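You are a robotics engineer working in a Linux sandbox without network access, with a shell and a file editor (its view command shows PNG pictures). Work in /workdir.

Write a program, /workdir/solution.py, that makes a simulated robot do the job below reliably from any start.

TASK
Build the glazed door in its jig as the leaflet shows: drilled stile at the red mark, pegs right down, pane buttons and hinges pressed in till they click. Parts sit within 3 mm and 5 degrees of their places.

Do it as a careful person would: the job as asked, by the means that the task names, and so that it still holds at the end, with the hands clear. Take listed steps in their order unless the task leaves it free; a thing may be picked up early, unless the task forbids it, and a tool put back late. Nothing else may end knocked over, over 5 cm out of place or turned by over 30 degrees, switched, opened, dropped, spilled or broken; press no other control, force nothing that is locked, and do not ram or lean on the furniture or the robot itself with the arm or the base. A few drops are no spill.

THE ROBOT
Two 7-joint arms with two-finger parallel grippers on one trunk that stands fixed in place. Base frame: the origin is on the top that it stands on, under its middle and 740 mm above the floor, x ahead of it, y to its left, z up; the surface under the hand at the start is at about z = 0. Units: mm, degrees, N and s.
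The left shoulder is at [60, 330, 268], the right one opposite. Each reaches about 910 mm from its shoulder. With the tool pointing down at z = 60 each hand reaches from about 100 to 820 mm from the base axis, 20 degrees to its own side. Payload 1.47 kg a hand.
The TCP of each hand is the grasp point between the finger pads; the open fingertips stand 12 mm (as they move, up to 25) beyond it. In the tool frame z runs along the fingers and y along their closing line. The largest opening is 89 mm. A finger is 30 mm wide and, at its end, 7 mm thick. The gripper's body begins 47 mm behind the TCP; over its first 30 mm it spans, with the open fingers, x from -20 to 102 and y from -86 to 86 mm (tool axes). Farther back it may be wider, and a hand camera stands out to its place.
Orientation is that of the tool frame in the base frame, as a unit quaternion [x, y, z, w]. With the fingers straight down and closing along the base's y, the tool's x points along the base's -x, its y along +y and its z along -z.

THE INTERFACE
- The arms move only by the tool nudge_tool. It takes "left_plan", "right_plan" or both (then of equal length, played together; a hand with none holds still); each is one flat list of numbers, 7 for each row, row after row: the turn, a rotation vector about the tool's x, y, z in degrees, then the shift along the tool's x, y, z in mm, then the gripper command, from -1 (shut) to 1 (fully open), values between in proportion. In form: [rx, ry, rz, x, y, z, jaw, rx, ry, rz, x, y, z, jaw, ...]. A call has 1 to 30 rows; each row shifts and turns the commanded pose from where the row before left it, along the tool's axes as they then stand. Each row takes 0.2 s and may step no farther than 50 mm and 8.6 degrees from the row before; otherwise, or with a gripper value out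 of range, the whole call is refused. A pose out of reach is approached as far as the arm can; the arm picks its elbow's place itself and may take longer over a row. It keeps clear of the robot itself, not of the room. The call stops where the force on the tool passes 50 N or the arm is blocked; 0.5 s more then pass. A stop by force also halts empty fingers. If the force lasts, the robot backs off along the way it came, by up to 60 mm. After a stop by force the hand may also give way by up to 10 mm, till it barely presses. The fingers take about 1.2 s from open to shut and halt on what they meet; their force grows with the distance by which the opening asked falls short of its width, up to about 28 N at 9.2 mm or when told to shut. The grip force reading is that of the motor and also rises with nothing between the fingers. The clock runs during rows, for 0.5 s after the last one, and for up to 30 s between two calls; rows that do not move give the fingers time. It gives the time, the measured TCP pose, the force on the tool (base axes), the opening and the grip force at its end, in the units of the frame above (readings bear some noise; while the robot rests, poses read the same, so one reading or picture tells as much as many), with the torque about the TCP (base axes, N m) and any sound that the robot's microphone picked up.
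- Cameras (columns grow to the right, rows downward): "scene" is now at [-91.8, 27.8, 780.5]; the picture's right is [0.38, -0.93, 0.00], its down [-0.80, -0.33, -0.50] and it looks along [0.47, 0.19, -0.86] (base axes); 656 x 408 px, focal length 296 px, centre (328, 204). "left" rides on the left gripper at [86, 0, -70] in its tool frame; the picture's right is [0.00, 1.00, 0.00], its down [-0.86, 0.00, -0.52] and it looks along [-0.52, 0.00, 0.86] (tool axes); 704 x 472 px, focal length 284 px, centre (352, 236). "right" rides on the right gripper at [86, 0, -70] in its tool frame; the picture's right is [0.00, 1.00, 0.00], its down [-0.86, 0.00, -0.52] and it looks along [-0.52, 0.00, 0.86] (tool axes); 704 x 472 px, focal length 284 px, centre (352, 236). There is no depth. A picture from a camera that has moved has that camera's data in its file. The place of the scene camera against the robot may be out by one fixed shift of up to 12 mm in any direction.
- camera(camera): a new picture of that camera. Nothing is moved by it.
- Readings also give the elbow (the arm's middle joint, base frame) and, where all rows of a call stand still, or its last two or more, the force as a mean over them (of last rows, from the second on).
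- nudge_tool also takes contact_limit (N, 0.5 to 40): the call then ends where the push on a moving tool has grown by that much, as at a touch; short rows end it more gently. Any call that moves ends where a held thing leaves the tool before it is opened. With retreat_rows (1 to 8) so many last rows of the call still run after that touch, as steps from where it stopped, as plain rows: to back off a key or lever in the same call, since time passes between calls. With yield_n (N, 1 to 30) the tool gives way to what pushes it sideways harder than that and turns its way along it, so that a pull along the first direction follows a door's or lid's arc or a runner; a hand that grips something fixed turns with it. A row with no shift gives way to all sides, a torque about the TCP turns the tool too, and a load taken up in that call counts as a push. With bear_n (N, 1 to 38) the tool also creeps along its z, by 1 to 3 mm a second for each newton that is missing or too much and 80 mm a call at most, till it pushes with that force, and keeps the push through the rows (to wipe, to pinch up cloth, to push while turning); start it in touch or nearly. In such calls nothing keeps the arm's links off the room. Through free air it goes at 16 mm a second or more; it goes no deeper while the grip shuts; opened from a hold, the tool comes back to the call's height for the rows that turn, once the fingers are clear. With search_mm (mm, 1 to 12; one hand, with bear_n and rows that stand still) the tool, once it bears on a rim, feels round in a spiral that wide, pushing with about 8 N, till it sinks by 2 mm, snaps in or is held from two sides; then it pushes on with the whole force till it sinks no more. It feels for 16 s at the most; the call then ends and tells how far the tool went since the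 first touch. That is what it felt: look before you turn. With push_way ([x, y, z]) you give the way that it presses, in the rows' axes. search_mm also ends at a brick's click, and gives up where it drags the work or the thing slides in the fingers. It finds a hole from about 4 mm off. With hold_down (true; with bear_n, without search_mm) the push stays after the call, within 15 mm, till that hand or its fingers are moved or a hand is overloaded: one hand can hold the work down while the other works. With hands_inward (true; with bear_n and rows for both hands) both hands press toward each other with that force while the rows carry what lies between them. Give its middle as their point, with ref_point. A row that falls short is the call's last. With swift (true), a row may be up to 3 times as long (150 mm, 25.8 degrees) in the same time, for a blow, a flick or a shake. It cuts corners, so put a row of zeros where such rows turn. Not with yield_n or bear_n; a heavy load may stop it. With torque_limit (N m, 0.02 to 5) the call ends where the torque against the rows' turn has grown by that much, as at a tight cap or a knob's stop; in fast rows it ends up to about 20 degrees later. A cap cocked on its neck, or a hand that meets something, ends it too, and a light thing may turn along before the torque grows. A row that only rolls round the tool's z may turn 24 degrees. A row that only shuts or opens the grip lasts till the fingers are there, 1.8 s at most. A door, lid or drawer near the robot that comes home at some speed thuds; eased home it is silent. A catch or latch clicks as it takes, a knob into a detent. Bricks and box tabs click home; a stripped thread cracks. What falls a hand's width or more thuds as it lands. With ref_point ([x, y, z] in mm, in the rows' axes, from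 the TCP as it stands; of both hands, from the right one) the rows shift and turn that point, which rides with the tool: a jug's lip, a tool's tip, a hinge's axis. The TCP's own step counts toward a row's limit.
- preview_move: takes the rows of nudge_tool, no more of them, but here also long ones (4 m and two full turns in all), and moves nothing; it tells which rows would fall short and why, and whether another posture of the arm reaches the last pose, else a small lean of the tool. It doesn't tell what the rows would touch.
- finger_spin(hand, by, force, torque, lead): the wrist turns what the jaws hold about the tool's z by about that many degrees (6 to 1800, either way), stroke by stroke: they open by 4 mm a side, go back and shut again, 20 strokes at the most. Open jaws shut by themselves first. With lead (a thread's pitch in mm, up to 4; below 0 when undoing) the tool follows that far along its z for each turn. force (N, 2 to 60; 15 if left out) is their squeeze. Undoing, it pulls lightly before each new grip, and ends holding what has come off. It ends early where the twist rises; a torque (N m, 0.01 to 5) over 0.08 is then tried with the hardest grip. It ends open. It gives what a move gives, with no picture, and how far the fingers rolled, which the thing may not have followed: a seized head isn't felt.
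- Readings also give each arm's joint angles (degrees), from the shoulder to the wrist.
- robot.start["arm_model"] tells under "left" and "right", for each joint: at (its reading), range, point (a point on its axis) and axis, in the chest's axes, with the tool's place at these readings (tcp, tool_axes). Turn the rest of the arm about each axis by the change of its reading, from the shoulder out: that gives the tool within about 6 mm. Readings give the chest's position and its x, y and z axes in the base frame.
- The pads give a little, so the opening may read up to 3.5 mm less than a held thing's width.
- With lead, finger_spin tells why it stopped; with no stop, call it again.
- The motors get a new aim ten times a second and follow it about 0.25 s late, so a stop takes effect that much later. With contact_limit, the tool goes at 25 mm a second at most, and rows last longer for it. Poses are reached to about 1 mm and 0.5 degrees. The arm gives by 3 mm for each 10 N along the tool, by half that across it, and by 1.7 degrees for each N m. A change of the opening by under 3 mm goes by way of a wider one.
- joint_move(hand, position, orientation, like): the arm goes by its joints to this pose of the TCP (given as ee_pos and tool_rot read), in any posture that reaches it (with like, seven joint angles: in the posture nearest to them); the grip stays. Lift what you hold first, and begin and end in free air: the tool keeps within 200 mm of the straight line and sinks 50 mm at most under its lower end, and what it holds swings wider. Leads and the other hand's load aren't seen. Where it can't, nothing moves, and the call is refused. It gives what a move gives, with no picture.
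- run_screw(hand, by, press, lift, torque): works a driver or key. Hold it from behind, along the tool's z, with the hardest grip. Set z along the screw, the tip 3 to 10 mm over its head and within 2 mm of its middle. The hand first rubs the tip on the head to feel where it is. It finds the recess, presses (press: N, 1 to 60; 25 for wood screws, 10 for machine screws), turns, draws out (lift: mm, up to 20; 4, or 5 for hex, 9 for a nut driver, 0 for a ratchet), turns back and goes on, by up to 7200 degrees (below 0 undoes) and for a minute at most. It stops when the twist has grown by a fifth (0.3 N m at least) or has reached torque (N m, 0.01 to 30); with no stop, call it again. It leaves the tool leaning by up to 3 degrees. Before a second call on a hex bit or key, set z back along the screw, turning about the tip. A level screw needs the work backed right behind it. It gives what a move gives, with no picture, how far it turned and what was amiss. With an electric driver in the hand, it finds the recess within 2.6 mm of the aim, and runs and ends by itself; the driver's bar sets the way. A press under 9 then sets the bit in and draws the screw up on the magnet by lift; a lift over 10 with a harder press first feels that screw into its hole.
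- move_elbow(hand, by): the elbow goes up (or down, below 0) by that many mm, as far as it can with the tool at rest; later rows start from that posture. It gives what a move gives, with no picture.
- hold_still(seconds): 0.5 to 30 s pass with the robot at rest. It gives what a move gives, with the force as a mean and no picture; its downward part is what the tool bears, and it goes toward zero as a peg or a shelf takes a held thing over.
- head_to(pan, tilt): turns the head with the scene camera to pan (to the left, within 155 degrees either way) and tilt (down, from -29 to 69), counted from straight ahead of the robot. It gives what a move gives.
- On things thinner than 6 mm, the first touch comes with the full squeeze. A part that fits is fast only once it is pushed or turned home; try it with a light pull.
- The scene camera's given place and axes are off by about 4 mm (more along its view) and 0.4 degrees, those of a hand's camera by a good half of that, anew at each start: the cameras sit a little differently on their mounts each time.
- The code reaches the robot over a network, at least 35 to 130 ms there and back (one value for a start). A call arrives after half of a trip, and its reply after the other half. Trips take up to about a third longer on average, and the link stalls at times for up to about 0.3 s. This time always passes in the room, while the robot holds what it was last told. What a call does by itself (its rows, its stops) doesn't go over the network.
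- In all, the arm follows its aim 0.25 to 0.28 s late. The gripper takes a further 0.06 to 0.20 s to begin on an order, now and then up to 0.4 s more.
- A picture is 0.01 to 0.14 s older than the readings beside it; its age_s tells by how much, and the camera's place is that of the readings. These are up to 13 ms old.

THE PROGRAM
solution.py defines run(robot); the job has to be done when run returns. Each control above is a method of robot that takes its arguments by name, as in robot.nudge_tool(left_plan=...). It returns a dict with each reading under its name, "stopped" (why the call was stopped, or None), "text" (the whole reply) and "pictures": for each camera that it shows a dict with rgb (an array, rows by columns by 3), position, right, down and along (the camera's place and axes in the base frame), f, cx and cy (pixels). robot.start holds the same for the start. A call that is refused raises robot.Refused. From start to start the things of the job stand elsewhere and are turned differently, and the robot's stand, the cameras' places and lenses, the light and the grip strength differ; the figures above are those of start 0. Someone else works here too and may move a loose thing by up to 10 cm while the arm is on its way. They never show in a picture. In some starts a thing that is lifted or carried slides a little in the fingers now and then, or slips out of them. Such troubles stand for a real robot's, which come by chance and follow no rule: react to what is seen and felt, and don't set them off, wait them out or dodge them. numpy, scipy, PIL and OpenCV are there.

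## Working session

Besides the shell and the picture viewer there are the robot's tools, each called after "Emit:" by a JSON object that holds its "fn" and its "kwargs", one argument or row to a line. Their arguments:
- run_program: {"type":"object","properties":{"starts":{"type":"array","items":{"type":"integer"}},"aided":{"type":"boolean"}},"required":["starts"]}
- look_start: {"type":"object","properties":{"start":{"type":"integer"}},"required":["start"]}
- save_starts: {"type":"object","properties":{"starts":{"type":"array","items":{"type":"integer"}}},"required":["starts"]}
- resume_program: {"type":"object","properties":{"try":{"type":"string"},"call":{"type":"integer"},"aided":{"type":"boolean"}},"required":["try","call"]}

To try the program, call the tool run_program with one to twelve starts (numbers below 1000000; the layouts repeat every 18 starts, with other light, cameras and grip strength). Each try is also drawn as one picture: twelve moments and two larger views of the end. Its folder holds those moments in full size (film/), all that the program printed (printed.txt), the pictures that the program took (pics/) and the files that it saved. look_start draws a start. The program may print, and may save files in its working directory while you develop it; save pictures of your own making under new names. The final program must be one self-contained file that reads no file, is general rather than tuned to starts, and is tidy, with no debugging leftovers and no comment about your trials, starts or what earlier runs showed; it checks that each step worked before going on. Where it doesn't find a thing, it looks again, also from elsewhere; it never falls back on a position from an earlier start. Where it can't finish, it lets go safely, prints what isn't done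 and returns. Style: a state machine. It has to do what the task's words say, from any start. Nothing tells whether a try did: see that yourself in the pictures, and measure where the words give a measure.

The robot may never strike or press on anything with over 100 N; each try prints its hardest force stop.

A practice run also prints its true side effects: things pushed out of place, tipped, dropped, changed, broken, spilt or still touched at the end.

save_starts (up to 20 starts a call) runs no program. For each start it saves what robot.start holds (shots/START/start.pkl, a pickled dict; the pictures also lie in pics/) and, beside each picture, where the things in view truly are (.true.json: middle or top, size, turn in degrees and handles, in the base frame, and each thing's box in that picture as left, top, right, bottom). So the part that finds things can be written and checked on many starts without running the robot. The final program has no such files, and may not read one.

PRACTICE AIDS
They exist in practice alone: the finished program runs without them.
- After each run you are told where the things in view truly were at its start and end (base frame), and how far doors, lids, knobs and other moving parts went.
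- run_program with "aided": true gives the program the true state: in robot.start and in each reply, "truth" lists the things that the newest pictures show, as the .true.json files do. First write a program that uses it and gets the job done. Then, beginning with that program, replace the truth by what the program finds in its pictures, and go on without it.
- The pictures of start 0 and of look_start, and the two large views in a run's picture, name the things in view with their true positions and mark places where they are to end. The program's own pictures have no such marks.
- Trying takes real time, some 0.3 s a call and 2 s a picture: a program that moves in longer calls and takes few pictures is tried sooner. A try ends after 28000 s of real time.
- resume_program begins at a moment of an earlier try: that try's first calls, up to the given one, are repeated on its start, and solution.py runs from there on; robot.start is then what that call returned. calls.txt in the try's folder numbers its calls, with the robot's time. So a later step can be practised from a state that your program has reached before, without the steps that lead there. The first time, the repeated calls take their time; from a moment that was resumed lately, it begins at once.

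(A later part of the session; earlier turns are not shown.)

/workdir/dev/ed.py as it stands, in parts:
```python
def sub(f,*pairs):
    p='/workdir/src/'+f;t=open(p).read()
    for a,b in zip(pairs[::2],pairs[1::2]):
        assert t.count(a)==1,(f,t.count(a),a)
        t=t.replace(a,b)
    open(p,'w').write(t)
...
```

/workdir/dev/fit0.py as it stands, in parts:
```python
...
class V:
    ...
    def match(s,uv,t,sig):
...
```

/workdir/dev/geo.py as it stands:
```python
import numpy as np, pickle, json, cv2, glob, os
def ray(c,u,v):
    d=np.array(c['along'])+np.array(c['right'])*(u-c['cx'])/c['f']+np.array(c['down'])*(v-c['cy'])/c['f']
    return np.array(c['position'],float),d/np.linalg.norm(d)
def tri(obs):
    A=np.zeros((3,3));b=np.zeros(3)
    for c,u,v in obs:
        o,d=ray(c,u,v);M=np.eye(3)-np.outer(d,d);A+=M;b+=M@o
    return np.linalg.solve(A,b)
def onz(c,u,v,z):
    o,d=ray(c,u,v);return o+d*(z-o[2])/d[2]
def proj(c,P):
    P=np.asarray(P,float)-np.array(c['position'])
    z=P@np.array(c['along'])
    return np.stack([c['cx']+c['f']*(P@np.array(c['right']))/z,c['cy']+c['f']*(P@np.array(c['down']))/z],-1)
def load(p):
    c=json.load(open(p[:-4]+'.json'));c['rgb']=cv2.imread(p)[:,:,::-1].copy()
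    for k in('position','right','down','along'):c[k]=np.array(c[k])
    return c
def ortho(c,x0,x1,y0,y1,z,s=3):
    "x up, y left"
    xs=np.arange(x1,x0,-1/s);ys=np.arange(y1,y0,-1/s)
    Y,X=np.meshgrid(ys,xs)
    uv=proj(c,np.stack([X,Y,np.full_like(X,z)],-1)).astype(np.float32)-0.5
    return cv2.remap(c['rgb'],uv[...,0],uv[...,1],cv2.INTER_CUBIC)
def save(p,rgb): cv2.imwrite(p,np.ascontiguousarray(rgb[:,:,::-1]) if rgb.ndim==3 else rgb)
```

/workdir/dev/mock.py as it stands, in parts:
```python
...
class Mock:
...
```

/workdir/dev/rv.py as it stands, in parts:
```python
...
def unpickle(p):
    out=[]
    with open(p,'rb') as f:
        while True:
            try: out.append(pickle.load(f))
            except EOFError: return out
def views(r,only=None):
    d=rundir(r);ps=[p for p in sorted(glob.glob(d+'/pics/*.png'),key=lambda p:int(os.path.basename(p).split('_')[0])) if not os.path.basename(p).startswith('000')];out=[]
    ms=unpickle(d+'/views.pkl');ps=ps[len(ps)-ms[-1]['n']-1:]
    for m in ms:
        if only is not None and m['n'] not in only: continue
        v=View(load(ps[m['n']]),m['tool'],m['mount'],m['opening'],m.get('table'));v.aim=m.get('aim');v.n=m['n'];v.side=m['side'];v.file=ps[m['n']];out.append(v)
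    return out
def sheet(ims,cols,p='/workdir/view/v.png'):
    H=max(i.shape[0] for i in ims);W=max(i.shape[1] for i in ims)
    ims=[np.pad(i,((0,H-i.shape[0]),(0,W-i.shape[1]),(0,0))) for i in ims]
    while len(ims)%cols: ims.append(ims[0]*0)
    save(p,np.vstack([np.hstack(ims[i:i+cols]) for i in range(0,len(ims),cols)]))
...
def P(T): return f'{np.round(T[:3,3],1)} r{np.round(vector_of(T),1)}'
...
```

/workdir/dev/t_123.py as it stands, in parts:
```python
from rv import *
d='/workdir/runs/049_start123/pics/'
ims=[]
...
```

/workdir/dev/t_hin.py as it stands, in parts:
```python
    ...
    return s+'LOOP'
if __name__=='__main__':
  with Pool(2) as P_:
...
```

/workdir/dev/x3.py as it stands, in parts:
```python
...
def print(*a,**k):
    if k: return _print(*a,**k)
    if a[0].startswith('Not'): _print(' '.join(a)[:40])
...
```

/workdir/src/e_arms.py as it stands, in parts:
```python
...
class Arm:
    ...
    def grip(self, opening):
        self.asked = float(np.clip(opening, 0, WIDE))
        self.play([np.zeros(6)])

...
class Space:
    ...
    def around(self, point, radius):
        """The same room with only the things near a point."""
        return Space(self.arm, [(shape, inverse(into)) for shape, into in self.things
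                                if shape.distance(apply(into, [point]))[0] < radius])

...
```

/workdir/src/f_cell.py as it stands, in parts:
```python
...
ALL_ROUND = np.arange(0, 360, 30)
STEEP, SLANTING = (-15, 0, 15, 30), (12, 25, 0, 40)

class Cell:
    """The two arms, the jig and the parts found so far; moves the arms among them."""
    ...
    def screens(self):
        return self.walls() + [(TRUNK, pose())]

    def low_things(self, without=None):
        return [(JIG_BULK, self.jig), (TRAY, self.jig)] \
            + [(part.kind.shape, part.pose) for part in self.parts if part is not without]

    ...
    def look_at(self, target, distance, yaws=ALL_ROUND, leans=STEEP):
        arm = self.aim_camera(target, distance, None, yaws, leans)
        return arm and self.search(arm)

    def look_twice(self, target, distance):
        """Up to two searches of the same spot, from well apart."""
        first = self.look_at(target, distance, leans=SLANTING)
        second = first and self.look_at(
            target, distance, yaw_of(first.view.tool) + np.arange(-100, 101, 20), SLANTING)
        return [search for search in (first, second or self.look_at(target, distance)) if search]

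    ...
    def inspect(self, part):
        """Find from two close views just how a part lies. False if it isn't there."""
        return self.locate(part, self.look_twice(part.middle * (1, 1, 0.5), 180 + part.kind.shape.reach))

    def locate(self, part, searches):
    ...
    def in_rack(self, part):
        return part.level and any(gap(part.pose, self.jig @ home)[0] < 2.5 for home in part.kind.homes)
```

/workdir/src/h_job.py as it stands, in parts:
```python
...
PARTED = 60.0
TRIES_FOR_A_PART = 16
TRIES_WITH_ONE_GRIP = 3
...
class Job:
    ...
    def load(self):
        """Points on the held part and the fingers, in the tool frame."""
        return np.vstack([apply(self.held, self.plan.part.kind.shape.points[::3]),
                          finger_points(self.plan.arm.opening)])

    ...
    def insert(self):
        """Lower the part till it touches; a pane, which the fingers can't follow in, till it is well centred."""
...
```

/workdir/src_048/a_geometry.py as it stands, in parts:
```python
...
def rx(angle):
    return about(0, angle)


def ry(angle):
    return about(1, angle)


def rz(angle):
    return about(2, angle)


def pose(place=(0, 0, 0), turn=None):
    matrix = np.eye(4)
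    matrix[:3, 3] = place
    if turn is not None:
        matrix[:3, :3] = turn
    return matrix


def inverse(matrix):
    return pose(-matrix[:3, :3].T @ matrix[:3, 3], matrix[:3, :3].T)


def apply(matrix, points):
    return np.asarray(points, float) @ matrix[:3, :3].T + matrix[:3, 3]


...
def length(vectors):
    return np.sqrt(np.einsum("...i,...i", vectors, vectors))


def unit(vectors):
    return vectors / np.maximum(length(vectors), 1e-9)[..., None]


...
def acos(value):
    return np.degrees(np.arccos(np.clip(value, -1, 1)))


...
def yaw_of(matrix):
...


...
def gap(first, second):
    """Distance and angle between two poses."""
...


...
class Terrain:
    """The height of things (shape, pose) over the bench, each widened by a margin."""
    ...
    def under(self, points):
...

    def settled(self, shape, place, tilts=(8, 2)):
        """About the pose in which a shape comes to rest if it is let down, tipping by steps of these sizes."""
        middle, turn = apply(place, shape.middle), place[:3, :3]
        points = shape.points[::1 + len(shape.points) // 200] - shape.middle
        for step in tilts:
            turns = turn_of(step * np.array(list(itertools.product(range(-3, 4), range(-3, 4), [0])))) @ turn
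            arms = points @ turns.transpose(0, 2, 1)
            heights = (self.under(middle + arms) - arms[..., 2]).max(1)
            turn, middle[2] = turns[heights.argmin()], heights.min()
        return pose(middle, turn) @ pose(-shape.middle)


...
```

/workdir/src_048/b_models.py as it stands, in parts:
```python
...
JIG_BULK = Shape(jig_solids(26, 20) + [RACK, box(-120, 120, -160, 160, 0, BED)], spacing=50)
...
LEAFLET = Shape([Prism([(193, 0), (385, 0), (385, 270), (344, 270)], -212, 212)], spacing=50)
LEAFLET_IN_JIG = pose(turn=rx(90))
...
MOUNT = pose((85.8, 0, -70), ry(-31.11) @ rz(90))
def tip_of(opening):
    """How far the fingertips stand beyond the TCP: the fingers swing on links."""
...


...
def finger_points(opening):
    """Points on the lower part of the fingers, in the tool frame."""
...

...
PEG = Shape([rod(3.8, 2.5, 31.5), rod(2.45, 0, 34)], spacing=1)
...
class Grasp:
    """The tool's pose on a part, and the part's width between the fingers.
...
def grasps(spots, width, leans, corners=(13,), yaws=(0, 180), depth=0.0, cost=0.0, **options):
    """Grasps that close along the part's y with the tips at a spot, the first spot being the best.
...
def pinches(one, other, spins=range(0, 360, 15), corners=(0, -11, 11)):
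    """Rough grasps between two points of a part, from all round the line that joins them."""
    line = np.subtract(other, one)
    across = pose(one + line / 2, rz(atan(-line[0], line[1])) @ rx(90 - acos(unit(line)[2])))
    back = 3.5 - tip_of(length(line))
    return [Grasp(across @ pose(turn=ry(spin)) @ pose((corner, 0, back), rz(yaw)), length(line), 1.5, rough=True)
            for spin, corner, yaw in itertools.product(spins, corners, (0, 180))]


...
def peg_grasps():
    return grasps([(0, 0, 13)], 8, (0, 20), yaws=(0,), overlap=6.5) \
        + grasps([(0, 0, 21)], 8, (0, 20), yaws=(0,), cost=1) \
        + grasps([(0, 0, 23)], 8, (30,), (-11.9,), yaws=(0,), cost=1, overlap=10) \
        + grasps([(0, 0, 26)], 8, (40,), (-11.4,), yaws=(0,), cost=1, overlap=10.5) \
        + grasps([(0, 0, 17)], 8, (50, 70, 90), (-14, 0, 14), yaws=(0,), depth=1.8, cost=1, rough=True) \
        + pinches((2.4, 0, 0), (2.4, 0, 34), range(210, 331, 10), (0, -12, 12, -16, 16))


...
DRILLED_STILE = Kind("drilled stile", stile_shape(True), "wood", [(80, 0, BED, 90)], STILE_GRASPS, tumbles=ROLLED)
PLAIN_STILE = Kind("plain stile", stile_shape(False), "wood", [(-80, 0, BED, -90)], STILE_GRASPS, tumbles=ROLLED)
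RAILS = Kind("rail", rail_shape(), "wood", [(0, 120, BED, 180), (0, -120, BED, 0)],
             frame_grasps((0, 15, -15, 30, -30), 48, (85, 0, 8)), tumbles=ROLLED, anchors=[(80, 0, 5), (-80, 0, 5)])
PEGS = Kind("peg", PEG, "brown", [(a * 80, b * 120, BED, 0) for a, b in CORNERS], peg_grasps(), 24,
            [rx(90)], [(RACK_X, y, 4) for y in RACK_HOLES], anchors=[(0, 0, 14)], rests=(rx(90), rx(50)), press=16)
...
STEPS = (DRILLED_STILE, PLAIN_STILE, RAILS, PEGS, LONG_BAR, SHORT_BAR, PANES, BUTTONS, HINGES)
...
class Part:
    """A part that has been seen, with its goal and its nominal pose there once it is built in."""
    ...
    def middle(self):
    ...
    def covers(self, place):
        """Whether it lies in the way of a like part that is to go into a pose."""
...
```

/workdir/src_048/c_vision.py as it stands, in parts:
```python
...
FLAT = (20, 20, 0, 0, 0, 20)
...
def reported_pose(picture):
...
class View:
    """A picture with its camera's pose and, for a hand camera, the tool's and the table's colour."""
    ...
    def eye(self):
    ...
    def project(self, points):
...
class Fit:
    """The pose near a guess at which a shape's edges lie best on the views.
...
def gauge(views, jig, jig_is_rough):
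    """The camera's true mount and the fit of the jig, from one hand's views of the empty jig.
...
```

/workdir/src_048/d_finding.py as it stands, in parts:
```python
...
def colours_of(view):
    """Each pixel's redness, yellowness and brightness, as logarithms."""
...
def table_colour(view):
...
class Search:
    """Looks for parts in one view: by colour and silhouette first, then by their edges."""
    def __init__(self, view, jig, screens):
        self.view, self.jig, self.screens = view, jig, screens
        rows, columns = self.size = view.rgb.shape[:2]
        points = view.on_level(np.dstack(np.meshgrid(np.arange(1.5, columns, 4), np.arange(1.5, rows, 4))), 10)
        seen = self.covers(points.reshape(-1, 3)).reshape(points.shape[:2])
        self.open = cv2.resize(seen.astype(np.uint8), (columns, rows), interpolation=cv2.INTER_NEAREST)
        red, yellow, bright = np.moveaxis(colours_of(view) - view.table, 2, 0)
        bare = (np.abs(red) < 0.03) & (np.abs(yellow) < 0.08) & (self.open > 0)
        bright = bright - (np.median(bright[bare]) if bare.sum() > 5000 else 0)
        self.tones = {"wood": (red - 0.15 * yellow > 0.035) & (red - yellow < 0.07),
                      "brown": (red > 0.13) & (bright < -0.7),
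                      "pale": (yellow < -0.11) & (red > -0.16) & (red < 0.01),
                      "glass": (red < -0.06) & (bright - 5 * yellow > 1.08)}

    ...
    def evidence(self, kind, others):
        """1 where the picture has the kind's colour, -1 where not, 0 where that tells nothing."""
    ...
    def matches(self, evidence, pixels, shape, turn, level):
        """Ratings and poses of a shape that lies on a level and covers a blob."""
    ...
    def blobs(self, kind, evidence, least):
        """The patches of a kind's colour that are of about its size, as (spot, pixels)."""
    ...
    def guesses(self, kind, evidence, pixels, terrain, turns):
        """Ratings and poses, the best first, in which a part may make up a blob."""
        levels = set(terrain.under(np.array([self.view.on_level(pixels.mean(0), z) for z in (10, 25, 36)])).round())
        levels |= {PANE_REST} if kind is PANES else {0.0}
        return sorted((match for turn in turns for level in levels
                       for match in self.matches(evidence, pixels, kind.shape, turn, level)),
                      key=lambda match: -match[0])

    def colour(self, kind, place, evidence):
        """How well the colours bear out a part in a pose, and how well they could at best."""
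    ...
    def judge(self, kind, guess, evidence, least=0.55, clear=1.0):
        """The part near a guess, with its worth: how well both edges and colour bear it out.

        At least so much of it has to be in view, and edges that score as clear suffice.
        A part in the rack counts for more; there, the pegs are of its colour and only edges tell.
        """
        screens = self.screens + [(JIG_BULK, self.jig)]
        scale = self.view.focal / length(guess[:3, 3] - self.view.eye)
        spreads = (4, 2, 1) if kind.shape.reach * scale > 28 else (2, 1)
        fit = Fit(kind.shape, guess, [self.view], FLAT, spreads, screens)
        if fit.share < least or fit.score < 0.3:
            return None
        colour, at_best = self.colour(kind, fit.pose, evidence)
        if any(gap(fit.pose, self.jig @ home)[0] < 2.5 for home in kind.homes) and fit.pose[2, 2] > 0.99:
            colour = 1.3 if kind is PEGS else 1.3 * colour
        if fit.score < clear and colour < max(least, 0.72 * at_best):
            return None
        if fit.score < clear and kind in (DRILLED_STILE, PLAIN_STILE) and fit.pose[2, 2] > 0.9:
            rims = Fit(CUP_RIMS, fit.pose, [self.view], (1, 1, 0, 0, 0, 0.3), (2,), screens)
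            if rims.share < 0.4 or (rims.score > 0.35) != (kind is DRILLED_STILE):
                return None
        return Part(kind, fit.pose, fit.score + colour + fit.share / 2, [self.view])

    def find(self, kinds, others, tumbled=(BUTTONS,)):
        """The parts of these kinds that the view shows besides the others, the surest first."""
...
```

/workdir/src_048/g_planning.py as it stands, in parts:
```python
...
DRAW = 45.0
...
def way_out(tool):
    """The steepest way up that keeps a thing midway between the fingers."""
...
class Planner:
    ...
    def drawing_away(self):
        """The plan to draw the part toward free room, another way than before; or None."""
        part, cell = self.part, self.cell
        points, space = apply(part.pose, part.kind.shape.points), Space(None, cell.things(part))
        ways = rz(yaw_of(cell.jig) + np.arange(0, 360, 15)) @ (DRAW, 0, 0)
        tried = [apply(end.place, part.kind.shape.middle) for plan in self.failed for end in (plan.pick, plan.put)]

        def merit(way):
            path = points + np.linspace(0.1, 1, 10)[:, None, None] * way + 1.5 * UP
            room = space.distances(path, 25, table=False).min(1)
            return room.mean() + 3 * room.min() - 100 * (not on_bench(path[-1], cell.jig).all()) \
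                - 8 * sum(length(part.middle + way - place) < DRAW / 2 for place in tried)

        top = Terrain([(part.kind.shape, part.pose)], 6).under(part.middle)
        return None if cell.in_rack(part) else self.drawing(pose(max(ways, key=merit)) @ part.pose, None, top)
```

```bash
cd /workdir && cat dev/x3.py; cat dev/mock.py | head -30; cat > dev/t_123b.py <<'E'
from rv import *
from mock import Mock
import builtins
builtins.log=print
d='/workdir/runs/049_start123/pics/'
def pic(n): return load(glob.glob(d+f'{n:03d}_[lr]*.png')[0])
def side(n): return 'left' if glob.glob(d+f'{n:03d}_left.png') else 'right'
c=Cell(Mock(15,False)); c.jig=pose((280,60,0))
ns=sorted(int(os.path.basename(p).split('_')[0]) for p in glob.glob(d+'*.png') if not os.path.basename(p).startswith('000'))
mounts={}
for s in ('left','right'):
    k=[n for n in ns[2:10] if side(n)==s]
    vs=[View(pic(n),reported_pose(pic(n))@inverse(MOUNT)) for n in k]
    m,j=gauge(vs,c.jig,True); mounts[s]=m; print(s,k,P(j.pose),j.score)
def view(n,op=60):
    p=pic(n); v=View(p,reported_pose(p)@inverse(MOUNT),mounts[side(n)],op)
    v.table=table_colour(View(load(d+f'000_{side(n)}.png'))); return v
c.parts=[]
for k in (DRILLED_STILE,PLAIN_STILE,RAILS):
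    for g in k.goals: p=Part(k,c.jig@g); p.goal=g; c.parts.append(p)
for g in PEGS.goals[:3]: p=Part(PEGS,c.jig@g); p.goal=g; c.parts.append(p)
if __name__=='__main__':
  for a,b,t in ((378,380,472),(509,511,517),(540,544,550),(557,559,567),(588,592,598),(611,613,620),(630,632,None)):
    peg=Part(PEGS,pose((400,232,4) if t else (255,-15,30),rx(90))@pose(-PEG.middle)); c.parts.append(peg)
    if a==611: peg.pose[:3,3]+=(-50,60,0)
    ok=c.locate(peg,[Search(view(n),c.jig,c.screens()) for n in (a,b)])
    print(a,ok,peg.middle,peg.pose[:3,2])
    if t:
        T=view(t).tool; T=pose(-24*way_out(T))@T
        print('    tool lean',acos(-T[2,2]).round(),'peg in tool',apply(inverse(T),peg.middle),'tip',tip_of(34).round(1),'axis',(inverse(T)@peg.pose)[:3,2],'lowest',apply(T,finger_points(34))[:,2].min().round(1), 'xup',T[2,0].round(2))
    c.parts.pop()
E
cd dev && OMP_NUM_THREADS=1 python3 t_123b.py 2>&1 | cut -c1-200 | head -40
```

```text
import os as _os
def dbg(view,parts,others=None,jig=None):
    if others is not None:
        with open('insp.pkl','ab') as f:return _pk.dump(([v.n for v in view],[(STEPS.index(p.kind),p.pose,p.goal) for p in parts+others],jig,_R[0].truth),f)
    with open('dbg.pkl','ab') as f:_pk.dump((view.n,[(STEPS.index(p.kind),p.pose) for p in parts]),f)
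def _dump(job):
    c=job.cell
    ps=[(STEPS.index(p.kind),p.pose,None if p.goal is None else [id(g) for g in p.kind.goals].index(id(p.goal)),p.worth,getattr(p,'nominal',None)) for p in c.parts]
    _pk.dump((c.jig,[(a.mount,a.offsets,a.table,a.asked,a in c.parked) for a in c.arms],ps,{k:v for k,v in c.robot.start.items()}if not _os.path.exists('first.pkl') else job.last_seen),open(f'state{_NC[0]}.pkl' if _os.path.exists('first.pkl') else 'first.pkl','wb'))
_R=[];RESUME=None;DROP=0
#DROP#
#RESUME#
_print=print
def print(*a,**k):
    if k: return _print(*a,**k)
    if a[0].startswith('Not'): _print(' '.join(a)[:40])
def run(robot):
    try: return _run(robot)
    except Exception as e:
        import traceback;log(traceback.format_exc());f=traceback.extract_tb(e.__traceback__)[-3:];msg=repr(e)[:150]+str([(x.name,x.lineno) for x in f])
    raise SystemError(msg)
def _run(robot):
    robot=Spy(robot);_R.append(robot)
    if RESUME:
        d,n=RESUME;_NC[0]=n;first=_pk.load(open(d+'/first.pkl','rb'))[3]
        now=robot.hold_still(seconds=.5);robot.start={**first,**{k:v for k,v in now.items() if k!='pictures'}}
    job=Job(robot);c=job.cell;state=job.set_up
    if RESUME:
        c.jig,arms,ps,_=_pk.load(open(f'{d}/state{n}.pkl','rb'));state=job.find_parts;job.last_seen=np.array(_ if _ is not None else c.jig[:3,3])
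        for a,(a.mount,a.offsets,a.table,a.asked,pk) in zip(c.arms,arms):
            if pk: c.parked.add(a)
        for k,p,g,w,nom in ps:
            q=Part(STEPS[k],p,w);q.goal=None if g is None else q.kind.goals[g];q.nominal=nom;c.parts.append(q)
    if DROP:
        rng=np.random.default_rng(int(abs(robot.start['left_ee_pos'][0])*1000)+DROP);seen=set();cnt={};g0=Cell.glide
        def g1(self,arm,end,load,ter):
            key=id(job.open_goals()[0][1])
            if DROP>=3:
                cnt[key]=cnt.get(key,0)+1
                if cnt[key]<=5: seen.discard(key);job.tries=0;job.failed=[]
            if key in seen or DROP>1 and STEPS.index(job.plan.part.kind)<3: return g0(self,arm,end,load,ter)
            seen.add(key)
            def sl(*tools,**o):
                del arm.slide;k=max(int(rng.uniform(.3 if job.plan.part.kind is PEGS else -.1,1.15)*len(tools)),0)+1;arm.slide(*tools[:k],pace=30);a=arm.asked;arm.grip(arm.opening+25);arm.slide(raised(arm.aim,25));arm.grip(a)
                if 0: robot.camera(camera=arm.side);log('TRUTH',[(t['centre'],t['yaw'],t.get('tilt')) for t in robot.truth or [] if job.plan.part.kind.name.split()[-1]==t['name'].split()[-1]])
                raise Trouble('TD')
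            arm.slide=sl
            try: return g0(self,arm,end,load,ter)
            finally: arm.__dict__.pop('slide',None)
        Cell.glide=g1
        if DROP>=3:
            og=Job.open_goals;K={3:PANES,4:BUTTONS,5:HINGES,6:PEGS}[DROP];Job.open_goals=lambda self:[g for g in og(self) if g[0] is K]
        def give_up(self):
            k,g=self.open_goals()[0];log('STATE give_up')
            if k.tone=='wood': return
            ls=[p for p in c.parts if p.kind is k and p.goal is None]
            if k in c.missing(): ls=[Part(k,pose((-200,900,0)),3)];c.parts+=ls
            ls[0].goal=g;self.tries=0;self.failed=[];return self.choose
        Job.give_up=give_up
    def wrap_(f):
        def g(self):
            if f.__name__ in('choose','find_parts'):
                if not _os.path.exists('first.pkl'): _dump(self)
                _dump(self)
            p=self.plan
            log('STATE',f.__name__,_NC[0],*([p.part.kind.name,p.arm.side,p.grasp.tool[:3,3].round(),'lean %.0f'%acos(-p.grasp.tool[2,2]),'cost %.1f'%p.cost,'stage' if p.goal is None else ''] if f.__name__=='approach' else []))
            try: return f(self)
            except Trouble as e: log('TROUBLE',e);raise
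        g.__name__=f.__name__;return g
    for n in 'choose approach pick carry line_up insert let_go finish check press recover find_parts lift_again give_up look_again put_back find_lodged draw_away back_off'.split():
        if hasattr(Job,n): setattr(Job,n,wrap_(getattr(Job,n)))
    state=getattr(job,state.__name__)
    if hasattr(job,'work'): return job.work(state)
    try:
        while state: state=state()
    except Trouble as e: print('TROUBLE',e)
import pickle,sys
sys.path.insert(0,'/workdir/src')
import numpy as np
class Mock:
    class Refused(Exception): pass
    def __init__(s,n,verbose=True): s.start=pickle.load(open(f'/workdir/shots/{n}/start.pkl','rb'));s.d=dict(s.start);s.verbose=verbose
    def joint_move(s,hand,position,orientation,like):
        if s.verbose: print('jm',hand,np.round(position),np.round(like))
        s.d.update({hand+'_ee_pos':position,hand+'_tool_rot':orientation,hand+'_joint angles':like});return s.d

from e_arms import *
def _guard(T,op,x=np.load('/workdir/dev/guard.npy')):
    tip=tip_of(op);H=[(0,0,x[26],x[27]),(0,0,x[28],x[29])]
    for b in (1,-1): H+=[(0,b*(op/2+x[12]),tip-x[13],x[14]),(0,b*(op/2+x[15]),tip-x[16],x[17]),(0,b*(op*x[18]/100+x[19]),x[20],x[21]),(x[22],b*x[23],x[24],x[25])]
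    return min(length(apply(T,np.array(h[:3]))-b[:3]-(60,s*330,0))-h[3]-b[3] for h in H for b in x[:12].reshape(3,4) for s in (1,-1))
Arm.may_take=lambda s,T,op:_guard(T,op)>0
def _ht(s,**k): raise KeyboardInterrupt
Mock.head_to=_ht
left [6, 8, 11, 13] [280.1  61.3  -0. ] r[ 0.   0.  -0.1] 0.7594788198808461
right [18, 21, 23, 25] [279.4  60.2  -0.1] r[ 0.   0.  -0.1] 0.7333814635384148
INSPECT peg [400. 232.   4.] 0.00 -> ([406.0, 237.9, 6.3], 'tilt 91 0.54 0.98')
378 True [406.02 237.93   6.33] [-1.   -0.04 -0.02]
    tool lean 15.0 peg in tool [-14.86   1.4   23.32] tip 24.4 axis [-0.02 -1.    0.03] lowest 5.1 xup 0.26
INSPECT peg [400. 232.   4.] 0.00 -> ([397.2, 233.2, 3.3], 'tilt 90 0.51 0.87')
509 True [397.19 233.16   3.32] [ 0.97 -0.25  0.  ]
    tool lean 2.0 peg in tool [17.24  0.26 24.71] tip 24.4 axis [ 0.02 -1.   -0.04] lowest 2.6 xup 0.0
INSPECT peg [400. 232.   4.] 0.00 -> ([394.8, 228.1, 4.5], 'tilt 91 0.45 0.81')
540 True [394.82 228.12   4.52] [ 0.94 -0.34 -0.02]
    tool lean 0.0 peg in tool [17.68  0.64 22.68] tip 24.4 axis [ 0.01 -1.    0.03] lowest 2.6 xup -0.0
INSPECT peg [400. 232.   4.] 0.00 -> ([392.5, 227.9, 4.4], 'tilt 89 0.54 0.92')
557 True [392.52 227.93   4.45] [ 0.95 -0.31  0.01]
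    tool lean 15.0 peg in tool [-17.11   0.17  21.89] tip 24.4 axis [0.01 1.   0.  ] lowest 2.3 xup 0.26
INSPECT peg [400. 232.   4.] 0.00 -> ([399.1, 231.4, 10.1], 'tilt 85 0.49 0.84')
588 True [399.05 231.36  10.09] [1.   0.04 0.08]
    tool lean 1.0 peg in tool [19.14 -2.87 17.95] tip 24.4 axis [ 0.02 -1.   -0.09] lowest 3.4 xup -0.0
INSPECT peg [350. 292.   4.] 0.00 -> ([348.6, 269.3, 4.7], 'tilt 89 0.64 1.00')
611 True [348.58 269.31   4.7 ] [0.72 0.7  0.02]
    tool lean 59.0 peg in tool [-7.47 -1.27 31.22] tip 24.4 axis [-0.5  -0.01 -0.86] lowest 1.8 xup 0.85
INSPECT peg [255. -15.  30.] 0.00 -> ([252.2, -21.6, 16.7], 'tilt 94 0.36 0.65')
630 False [255. -15.  30.] [ 0. -1.  0.]
```

```bash
cd /workdir/dev && cat > t_123c.py <<'E'
from t_123b import *
for n in [n for n in ns if 630<=n<=673]:
    s=Search(view(n),c.jig,c.screens())
    f=s.find([PEGS],c.parts,STEPS)
    if f: print(n,[(p.middle.round().tolist(),round(float(p.worth),2),c.in_rack(p)) for p in f])
E
OMP_NUM_THREADS=1 python3 t_123c.py 2>&1 | cut -c1-200 | head -30
cat > t_rack.py <<'E'
from rv import *
from multiprocessing import Pool
def job(d):
    r=os.path.basename(d);vs=views(r);st=sorted(glob.glob(d+'/state*.pkl'),key=lambda p:int(p.split('state')[-1][:-4]))
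    jig=pickle.load(open(st[-1],'rb'))[0];dg=unpickle(d+'/dbg.pkl');pn=[n for n,ps in dg if ps[0][0]==3];out=[]
    scr=[(LEAFLET,jig@LEAFLET_IN_JIG),(JIG_BULK,jig)]
    for v in vs:
        if v.n<12 or min(pn)<=v.n<=max(pn): continue
        for h in PEGS.homes:
            g=jig@h;sc=v.focal/length(g[:3,3]-v.eye)
            f=Fit(PEG,g,[v],FLAT,(4,2,1) if PEG.reach*sc>28 else (2,1),scr)
            if f.share>=.55 and gap(f.pose,g)[0]<2.5: out.append((v.n<min(pn),f.score,length(g[:3,3]-v.eye),acos(unit(v.eye-g[:3,3])[2])))
    return out
with Pool(6) as p: o=np.array(sum(p.map(job,sorted(glob.glob('/workdir/runs/048_*'))),[]))
for lo,hi in((0,10),(10,20),(20,35),(35,50),(50,66)):
    for t in(1,0):
        s=o[(o[:,0]==t)&(o[:,3]>=lo)&(o[:,3]<hi),1]
        if len(s): print(lo,hi,'peg' if t else 'empty',len(s),np.percentile(s,[2,10,50,90,98,100]))
E
OMP_NUM_THREADS=1 python3 t_rack.py 2>&1 | tail -12; nproc
```

```text
left [6, 8, 11, 13] [280.1  61.3  -0. ] r[ 0.   0.  -0.1] 0.7594788198808461
right [18, 21, 23, 25] [279.4  60.2  -0.1] r[ 0.   0.  -0.1] 0.7333814635384148
0 10 peg 3 [0.28 0.3  0.42 0.42 0.42 0.42]
0 10 empty 29 [0.36 0.52 0.63 0.68 0.69 0.69]
10 20 peg 1 [0.44 0.44 0.44 0.44 0.44 0.44]
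10 20 empty 67 [0.06 0.09 0.12 0.15 0.21 0.24]
20 35 peg 58 [0.39 0.42 0.5  0.66 0.71 0.72]
20 35 empty 85 [0.04 0.05 0.08 0.12 0.13 0.14]
35 50 peg 104 [0.43 0.48 0.57 0.68 0.69 0.7 ]
35 50 empty 191 [0.03 0.04 0.08 0.13 0.14 0.25]
50 66 peg 40 [0.48 0.52 0.62 0.66 0.72 0.73]
50 66 empty 390 [0.02 0.05 0.09 0.14 0.24 0.28]
2
```

```bash
cd /workdir/dev && cat > t_123c.py <<'E'
from t_123b import *
ims=[];T=np.array([252,-23,16.])
for n in [n for n in ns if 630<=n<=673]:
    s=Search(view(n,30),c.jig,c.screens())
    if not s.covers(T[None])[0]: continue
    ev=s.evidence(PEGS,c.parts);ter=Terrain(c.low_things())
    bl=[(sp,px) for sp,px in s.blobs(PEGS,ev,0.05) if length((sp-T)[:2])<25]
    o=[]
    for sp,px in bl:
        r=s.guesses(PEGS,ev,px,ter,[np.eye(3)]+PEGS.tumbles)[:3]
        for ra,pl in r:
            f=Fit(PEG,pl,[s.view],FLAT,(2,1),s.screens+[(JIG_BULK,c.jig)])
            o.append(f'{len(px)}px {ra:.2f} {apply(f.pose,PEG.middle).round()} s{f.score:.2f} c{np.round(s.colour(PEGS,f.pose,ev),2)}')
    print(n,o)
    x0,y0,x1,y1=around(s.view,T,40)
    ims+=[cv2.resize(s.view.rgb[y0:y1,x0:x1],None,fx=3,fy=3),cv2.resize(np.dstack([(ev[y0:y1,x0:x1]*127+128).astype(np.uint8)]*3),None,fx=3,fy=3,interpolation=0)]
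sheet(ims,6)
E
OMP_NUM_THREADS=1 python3 t_123c.py 2>&1 | cut -c1-250 | tail -n +3 | head -30
```

```text
630 ['32px 0.35 [249. -40.  29.] s0.09 c[0.33 1.  ]', '32px 0.35 [249. -40.  29.] s0.09 c[0.33 1.  ]', '32px 0.35 [249. -40.  29.] s0.09 c[0.33 1.  ]', '223px 0.58 [254. -13.   4.] s0.00 c[0.58 1.  ]', '223px 0.58 [254. -13.   4.] s0.00 c[0.58 1.  ]'
632 ['531px 0.63 [251. -22.   4.] s0.00 c[0.66 1.  ]', '531px 0.63 [251. -22.   4.] s0.00 c[0.66 1.  ]', '531px 0.60 [262. -18.  29.] s0.13 c[0.48 1.  ]']
634 ['66px 0.48 [253. -24.   4.] s0.00 c[0.51 1.  ]', '66px 0.48 [253. -24.   4.] s0.00 c[0.51 1.  ]', '66px 0.45 [253. -22.  16.] s0.35 c[0.47 1.  ]']
640 []
646 ['82px 0.43 [263. -13.   4.] s0.00 c[0.45 1.  ]', '82px 0.43 [263. -13.   4.] s0.00 c[0.45 1.  ]', '82px 0.40 [252. -22.  16.] s0.41 c[0.41 1.  ]']
651 []
668 []
```

View /workdir/view/v.png

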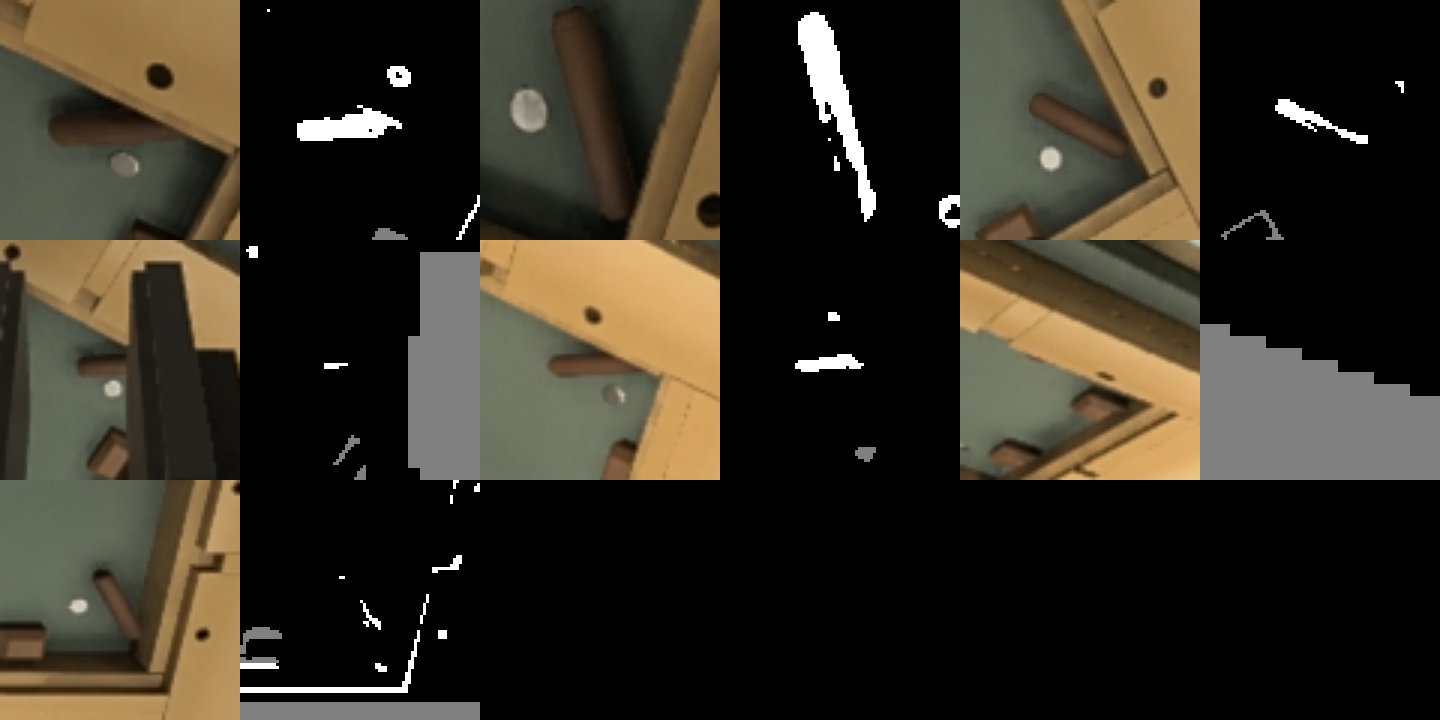

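```bash
cd /workdir/dev && cat > t_brown.py <<'E'
from rv import *
import re
S=[]
for d in sorted(glob.glob('/workdir/runs/0[2-4]*')):
    if not os.path.exists(d+'/insp.pkl'): continue
    try: I=[e for e in unpickle(d+'/insp.pkl') if e[1][0][0]==3]
    except Exception as e: continue
    if not I: continue
    vs={v.n:v for v in views(os.path.basename(d),{n for e in I for n in e[0]})}
    for e in I:
        if all(n in vs and vs[n].table is not None for n in e[0]): S.append((os.path.basename(d),[vs[n] for n in e[0]],e[1],e[2]))
print(len(S),sorted({s[0] for s in S}))
pickle.dump(S,open('/tmp/pegset.pkl','wb'))
E
OMP_NUM_THREADS=1 python3 t_brown.py 2>&1 | cut -c1-900 | tail -5; ls -la /tmp/pegset.pkl
cat > t_123d.py <<'E'
from t_123b import *
T=np.array([252,-23,16.]);ims=[]
for n in (630,632,634,646,668):
    v=view(n);red,yellow,bright=np.moveaxis(colours_of(v)-v.table,2,0);x0,y0,x1,y1=around(v,T,40)
    u=v.project(T).astype(int);print(n,v.table,'peg',red[u[1],u[0]].round(2),yellow[u[1],u[0]].round(2),bright[u[1],u[0]].round(2),end=' ')
    for nm,q in (('bed',(265,0,12)),('wall',(226,-20,18)),('wall2',(265,-34,18)),('top',(240,-55,30))):
        u=v.project(np.array(q,float)).astype(int);print(nm,red[u[1],u[0]].round(2),yellow[u[1],u[0]].round(2),bright[u[1],u[0]].round(2),end=' ')
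    print()
E
OMP_NUM_THREADS=1 python3 t_123d.py 2>&1 | cut -c1-250 | tail -n +3
```

```text
30 ['022_start37', '022_start43', '023_start58', '048_start112']
-rw-r--r-- 1 agent agent 60331976 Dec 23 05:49 /tmp/pegset.pkl
630 [0.15 0.37 4.83] peg 0.19 0.03 -1.51 bed -0.22 -0.2 -0.27 wall -0.02 0.0 -1.26 wall2 0.09 0.11 0.0 top 0.09 0.1 0.01 
632 [0.15 0.37 4.83] peg 0.16 -0.06 -1.0 bed -0.22 -0.2 -0.36 wall 0.03 0.09 -1.2 wall2 0.04 0.01 -0.46 top 0.09 0.11 -0.1 
634 [0.15 0.37 4.83] peg 0.16 -0.05 -0.68 bed -0.22 -0.2 -0.11 wall -0.02 -0.04 -0.62 wall2 0.04 0.04 -0.52 top 0.08 0.08 0.13 
646 [0.16 0.37 5.06] peg 0.18 0.01 -0.85 bed -0.21 -0.19 -0.23 wall 0.09 0.14 0.02 wall2 0.09 0.15 0.02 top 0.09 0.13 0.07 
668 [0.15 0.37 4.83] peg 0.14 -0.1 -0.57 bed -0.22 -0.2 -0.07 wall 0.07 0.12 -1.35 wall2 0.05 0.06 -0.62 top 0.07 0.09 0.16 
```

```bash
cd /workdir/dev && cat > t_brown2.py <<'E'
from t_123b import *
S=pickle.load(open('/tmp/pegset.pkl','rb'))
cases=[]
for r,vs,ps,jig in S:
    oth=[]
    for k,p,g in ps[1:]: q=Part(STEPS[k],p);q.goal=g;oth.append(q)
    cases.append((r,vs,ps[0][1],oth,jig))
for a,b,m in ((378,380,(400,232,4)),(479,481,(400,232,4)),(509,511,(400,232,4)),(540,544,(400,232,4)),(557,559,(400,232,4)),(574,576,(400,232,4)),(588,592,(400,232,4)),(611,613,(350,290,4)),(630,632,(255,-15,30))):
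    cases.append((a,[view(a),view(b)],pose(m,rx(90))@pose(-PEG.middle),list(c.parts),pose((280,60,0))))
M=[lambda r,y,b:(r>.13)&(b<-.7),lambda r,y,b:(r>.03)&(r-y>.1)&(b<-.35),lambda r,y,b:(r-.5*y>.12)&(b<-.4)]
def job(i):
    r,vs,p0,oth,jig=cases[i];out=[];ims=[]
    for m in M:
        peg=Part(PEGS,p0);c.parts=oth+[peg];c.jig=jig;ss=[Search(v,jig,c.screens()) for v in vs]
        for s in ss:
            red,yellow,bright=np.moveaxis(colours_of(s.view)-s.view.table,2,0);bare=(np.abs(red)<.03)&(np.abs(yellow)<.08)&(s.open>0)
            s.tones['brown']=m(red,yellow,bright-(np.median(bright[bare]) if bare.sum()>5000 else 0))
        L=[];builtins.log=lambda *a:L.append(a);ok=c.locate(peg,ss)
        nb=sum(len(list(s.blobs(PEGS,s.evidence(PEGS,oth),.24))) for s in ss)
        out.append((L[-1][-1] and L[-1][-1][1][5:],nb))
    return f'{r} {L[-1][-1] and apply(inverse(jig),L[-1][-1][0]).round()} {out}'
from multiprocessing import Pool
with Pool(2) as p:
    for o in p.imap(job,range(len(cases))): print(o.replace("'",''))
E
OMP_NUM_THREADS=1 timeout 570 python3 t_brown2.py 2>&1 | cut -c1-150 | tail -n +3
```

```text
022_start37 [138. 112.  12.] [(54 0.43 0.69, 4), (55 0.42 0.76, 2), (54 0.42 0.75, 2)]
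022_start37 [104.  27.  29.] [(105 0.31 0.46, 10), (87 0.29 0.39, 1), (105 0.31 0.38, 1)]
022_start37 [105.   4.  29.] [(89 0.42 0.51, 5), (90 0.40 0.50, 1), (89 0.42 0.49, 1)]
022_start37 [105. -14.  30.] [(91 0.43 0.50, 4), (91 0.43 0.44, 1), (91 0.43 0.47, 1)]
022_start37 [135. 114.   7.] [(103 0.42 0.60, 3), (103 0.42 0.63, 2), (104 0.42 0.63, 2)]
022_start37 [116.  19.  15.] [(90 0.50 0.56, 4), (90 0.50 0.59, 1), (90 0.50 0.59, 1)]
022_start37 [104.   8.  29.] [(97 0.32 0.46, 8), (90 0.38 0.39, 1), (90 0.38 0.43, 1)]
022_start37 [128. -37.  17.] [(1 0.51 0.82, 7), (1 0.51 0.78, 3), (1 0.51 0.82, 3)]
022_start37 [138. 111.  12.] [(50 0.29 0.44, 3), (61 0.29 0.54, 2), (122 0.30 0.56, 2)]
022_start37 [116.  33.  15.] [(90 0.57 0.56, 7), (90 0.57 0.57, 2), (90 0.57 0.57, 2)]
022_start37 [116.   5.  16.] [(92 0.39 0.49, 6), (92 0.75 0.53, 2), (90 0.44 0.50, 1)]
022_start37 [136. 110.   6.] [(114 0.29 0.46, 7), (83 0.33 0.59, 2), (95 0.31 0.57, 2)]
022_start37 [104.  -6.  30.] [(90 0.42 0.52, 5), (90 0.42 0.44, 0), (90 0.42 0.45, 0)]
022_start37 [108. 190.  17.] [(0 0.78 1.16, 6), (0 0.78 1.07, 3), (0 0.77 1.10, 4)]
022_start37 [105. -15.  15.] [(94 0.35 0.46, 10), (85 0.35 0.46, 1), (85 0.35 0.42, 1)]
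022_start37 [104.  -4.  13.] [(90 0.36 0.48, 7), (91 0.63 0.56, 1), (91 0.63 0.52, 1)]
022_start37 [105. -49.  15.] [(81 0.41 0.52, 4), (87 0.40 0.49, 0), (87 0.40 0.47, 0)]
022_start43 [107. 117.  42.] [(1 0.61 0.77, 5), (1 0.61 0.79, 0), (1 0.61 0.79, 0)]
022_start43 [157. 169.  13.] [(91 0.73 0.57, 4), (107 0.08 0.08, 2), (107 0.08 0.08, 3)]
022_start43 [  90. -107.   48.] [(1 0.74 1.04, 3), (1 0.74 0.96, 2), (1 0.74 1.01, 2)]
022_start43 [  86. -117.   37.] [(88 0.37 0.56, 6), (88 0.36 0.48, 2), (88 0.37 0.52, 3)]
022_start43 [  70. -108.   26.] [(55 0.33 0.55, 7), (12 0.34 0.50, 3), (13 0.34 0.51, 3)]
022_start43 [ 83. -96.  24.] [(49 0.33 0.60, 7), (8 0.35 0.56, 3), (9 0.34 0.55, 3)]
022_start43 [  86. -116.   37.] [(12 0.22 0.38, 5), (92 0.37 0.48, 2), (88 0.37 0.52, 3)]
022_start43 [  92. -116.   37.] [(54 0.32 0.54, 7), (9 0.34 0.50, 3), (87 0.36 0.53, 3)]
022_start43 [140.  96.   4.] [(91 0.55 0.77, 5), (91 0.55 0.89, 2), (91 0.55 0.88, 2)]
023_start58 [-46. 212.   3.] [(90 0.56 1.05, 5), (90 0.57 0.95, 2), (90 0.56 0.99, 2)]
023_start58 [109. 438.   4.] [(90 0.63 0.96, 2), (90 0.64 1.03, 2), (90 0.63 1.07, 2)]
048_start112 [-11. 315.  17.] [(0 0.83 1.22, 2), (0 0.83 1.08, 2), (0 0.82 1.16, 2)]
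048_start112 [-106.  178.    5.] [(90 0.56 1.03, 2), (90 0.56 0.98, 2), (90 0.56 1.00, 2)]
378 [124. 178.   8.] [(91 0.54 0.98, 2), (90 0.55 0.89, 2), (90 0.55 0.94, 2)]
479 [123. 164.   4.] [(90 0.52 0.94, 6), (90 0.52 0.93, 5), (90 0.52 0.95, 2)]
509 [117. 173.   3.] [(90 0.51 0.87, 8), (90 0.51 0.97, 4), (90 0.51 0.97, 3)]
540 [115. 168.   4.] [(91 0.45 0.81, 6), (91 0.45 0.86, 3), (91 0.45 0.87, 3)]
557 [112. 168.   4.] [(89 0.54 0.92, 6), (91 0.55 0.95, 2), (89 0.55 0.95, 2)]
574 [108. 169.   2.] [(84 0.45 0.89, 3), (84 0.46 0.81, 2), (84 0.45 0.84, 2)]
588 [119. 171.  10.] [(85 0.49 0.84, 4), (85 0.49 0.88, 2), (85 0.50 0.89, 3)]
611 [ 68. 209.   5.] [(89 0.64 1.00, 4), (89 0.63 1.06, 2), (89 0.62 1.06, 2)]
630 [-28. -82.  17.] [(94 0.36 0.65, 4), (85 0.36 0.77, 2), (85 0.36 0.74, 2)]
```

```bash
cd /workdir && cat dev/ed.py | head -20; cat dev/sum.sh; python3 - <<'E'
import sys;sys.path.insert(0,'dev')
from ed import sub
sub('src/d_finding.py','(red > 0.13) & (bright < -0.7)','(red - 0.5 * yellow > 0.12) & (bright < -0.4)',
'''        A part in the rack counts for more; there, the pegs are of its colour and only edges tell.
''','''        A part in the rack counts for more. There, the pegs are of its colour and only edges tell,
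        but not from straight above, where an empty hole looks the same.
''',
'''            colour = 1.3 if kind is PEGS else 1.3 * colour
''','''            colour = 1.3 * (acos(unit(self.view.eye - guess[:3, 3])[2]) > 12 if kind is PEGS else colour)
''',
'''                       for match in self.matches(evidence, pixels, kind.shape, turn, level)),
''','''                       for match in self.matches(evidence, pixels, kind.shape, turn, level)
                       if not terrain.buries(apply(match[1], kind.core))),
''')
sub('src/a_geometry.py','''    def settled(self''','''    def buries(self, points):
        return (self.under(points) > points[:, 2]).all()

    def settled(self''')
sub('src/b_models.py','''    """Rough grasps between two points of a part, from all round the line that joins them."""
''','''    """Rough grasps between two points of a part, from all round the line that joins them.

    The nearer the line comes to the edge of the pads, the less sure is the grip.
    """
''',
'''    return [Grasp(across @ pose(turn=ry(spin)) @ pose((corner, 0, back), rz(yaw)), length(line), 1.5, rough=True)
''','''    return [Grasp(across @ pose(turn=ry(spin)) @ pose((corner, 0, back), rz(yaw)), length(line),
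                  1.5 + max(abs(corner) - 11, 0) ** 2 / 5, rough=True)
''',
'grasps([(0, 0, 17)], 8, (50, 70, 90)','grasps([(0, 0, 17), (0, 0, 26)], 8, (50, 70, 90)',
'(0, -12, 12, -16, 16))','(0, -10, 10, -12.5, 12.5, -15, 15))')
sub('src/g_planning.py','''        """The plan to draw the part toward free room, another way than before; or None."""
''','''        """The plan to draw the part toward free room, another way than before; or None.

        A round part goes lengthwise, or it would roll out from under the fingers.
        """
''',
'''                - 8 * sum(length(part.middle + way - place) < DRAW / 2 for place in tried)
''','''                - 8 * sum(length(part.middle + way - place) < DRAW / 2 for place in tried) \\
                + part.kind.round * abs(way @ part.pose[:3, 2])
''')
sub('src/f_cell.py','''    def look_twice(self, target, distance):''','''    def look_twice(self, target, distance, leans=SLANTING):''',
'''        first = self.look_at(target, distance, leans=SLANTING)
        second = first and self.look_at(
            target, distance, yaw_of(first.view.tool) + np.arange(-100, 101, 20), SLANTING)
''','''        first = self.look_at(target, distance, leans=leans)
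        second = first and self.look_at(target, distance, yaw_of(first.view.tool) + np.arange(-100, 101, 20), leans)
''',
'''        """Find from two close views just how a part lies. False if it isn't there."""
        return self.locate(part, self.look_twice(part.middle * (1, 1, 0.5), 180 + part.kind.shape.reach))
''','''        """Find from two close views, or else two steeper ones, just how a part lies. False if it isn't there."""
        return any(self.locate(part, self.look_twice(part.middle * (1, 1, 0.5), 180 + part.kind.shape.reach, leans))
                   for leans in (SLANTING, STEEPER))
''',
'STEEP, SLANTING = (-15, 0, 15, 30), (12, 25, 0, 40)','STEEP, STEEPER, SLANTING = (-15, 0, 15, 30), (-3, -15, 12, 30), (12, 25, 0, 40)')
sub('src/h_job.py','TRIES_FOR_A_PART = 16','TRIES_FOR_A_PART = 28')
E
sed -i 's/\bSTEEP\b/OVERHEAD/g; s/\bSTEEPER\b/STEEP/g' src/*.py; grep -n "OVERHEAD\|STEEP" src/*.py | cut -c1-150; awk 'length>120' src/*.py | grep -v "log("
```

```text
def sub(f,*pairs):
    p='/workdir/src/'+f;t=open(p).read()
    for a,b in zip(pairs[::2],pairs[1::2]):
        assert t.count(a)==1,(f,t.count(a),a)
        t=t.replace(a,b)
    open(p,'w').write(t)
def between(f,a,b,new):
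    p='/workdir/src/'+f;t=open(p).read();i=t.index(a);j=t.index(b,i+1) if b else len(t)
    open(p,'w').write(t[:i]+new+t[j:])
for d in /workdir/runs/$1_start*; do echo "${d##*start}: $(grep -c PLACED $d/log.txt) $(grep TROUBLE $d/log.txt | sed 's/TROUBLE the //; s/.*held thing left.*/SLIP/' | uniq -c | awk '{$1=$1};1' | tr '\n' ';' | cut -c1-400)"; done
src/f_cell.py:8:OVERHEAD, SLANTING = (-15, 0, 15, 30), (12, 25, 0, 40)
src/f_cell.py:117:    def aim_camera(self, target, distance, arms=None, yaws=ALL_ROUND, leans=OVERHEAD):
src/f_cell.py:132:    def look_at(self, target, distance, yaws=ALL_ROUND, leans=OVERHEAD):
src/f_cell.py:146:        for yaw, distance, leans in ((0, 250, OVERHEAD), (90, 175, SLANTING), (180, 210, OVERHEAD),
src/f_cell.py:147:                                     (270, 175, SLANTING), (45, 320, OVERHEAD), (315, 320, OVERHEAD)):Traceback (most recent call last):
  File "<stdin>", line 3, in <module>
  File "/workdir/dev/ed.py", line 2, in sub
    p='/workdir/src/'+f;t=open(p).read()
                          ~~~~^^^
FileNotFoundError: [Errno 2] No such file or directory: '/workdir/src/src/d_finding.py'
```

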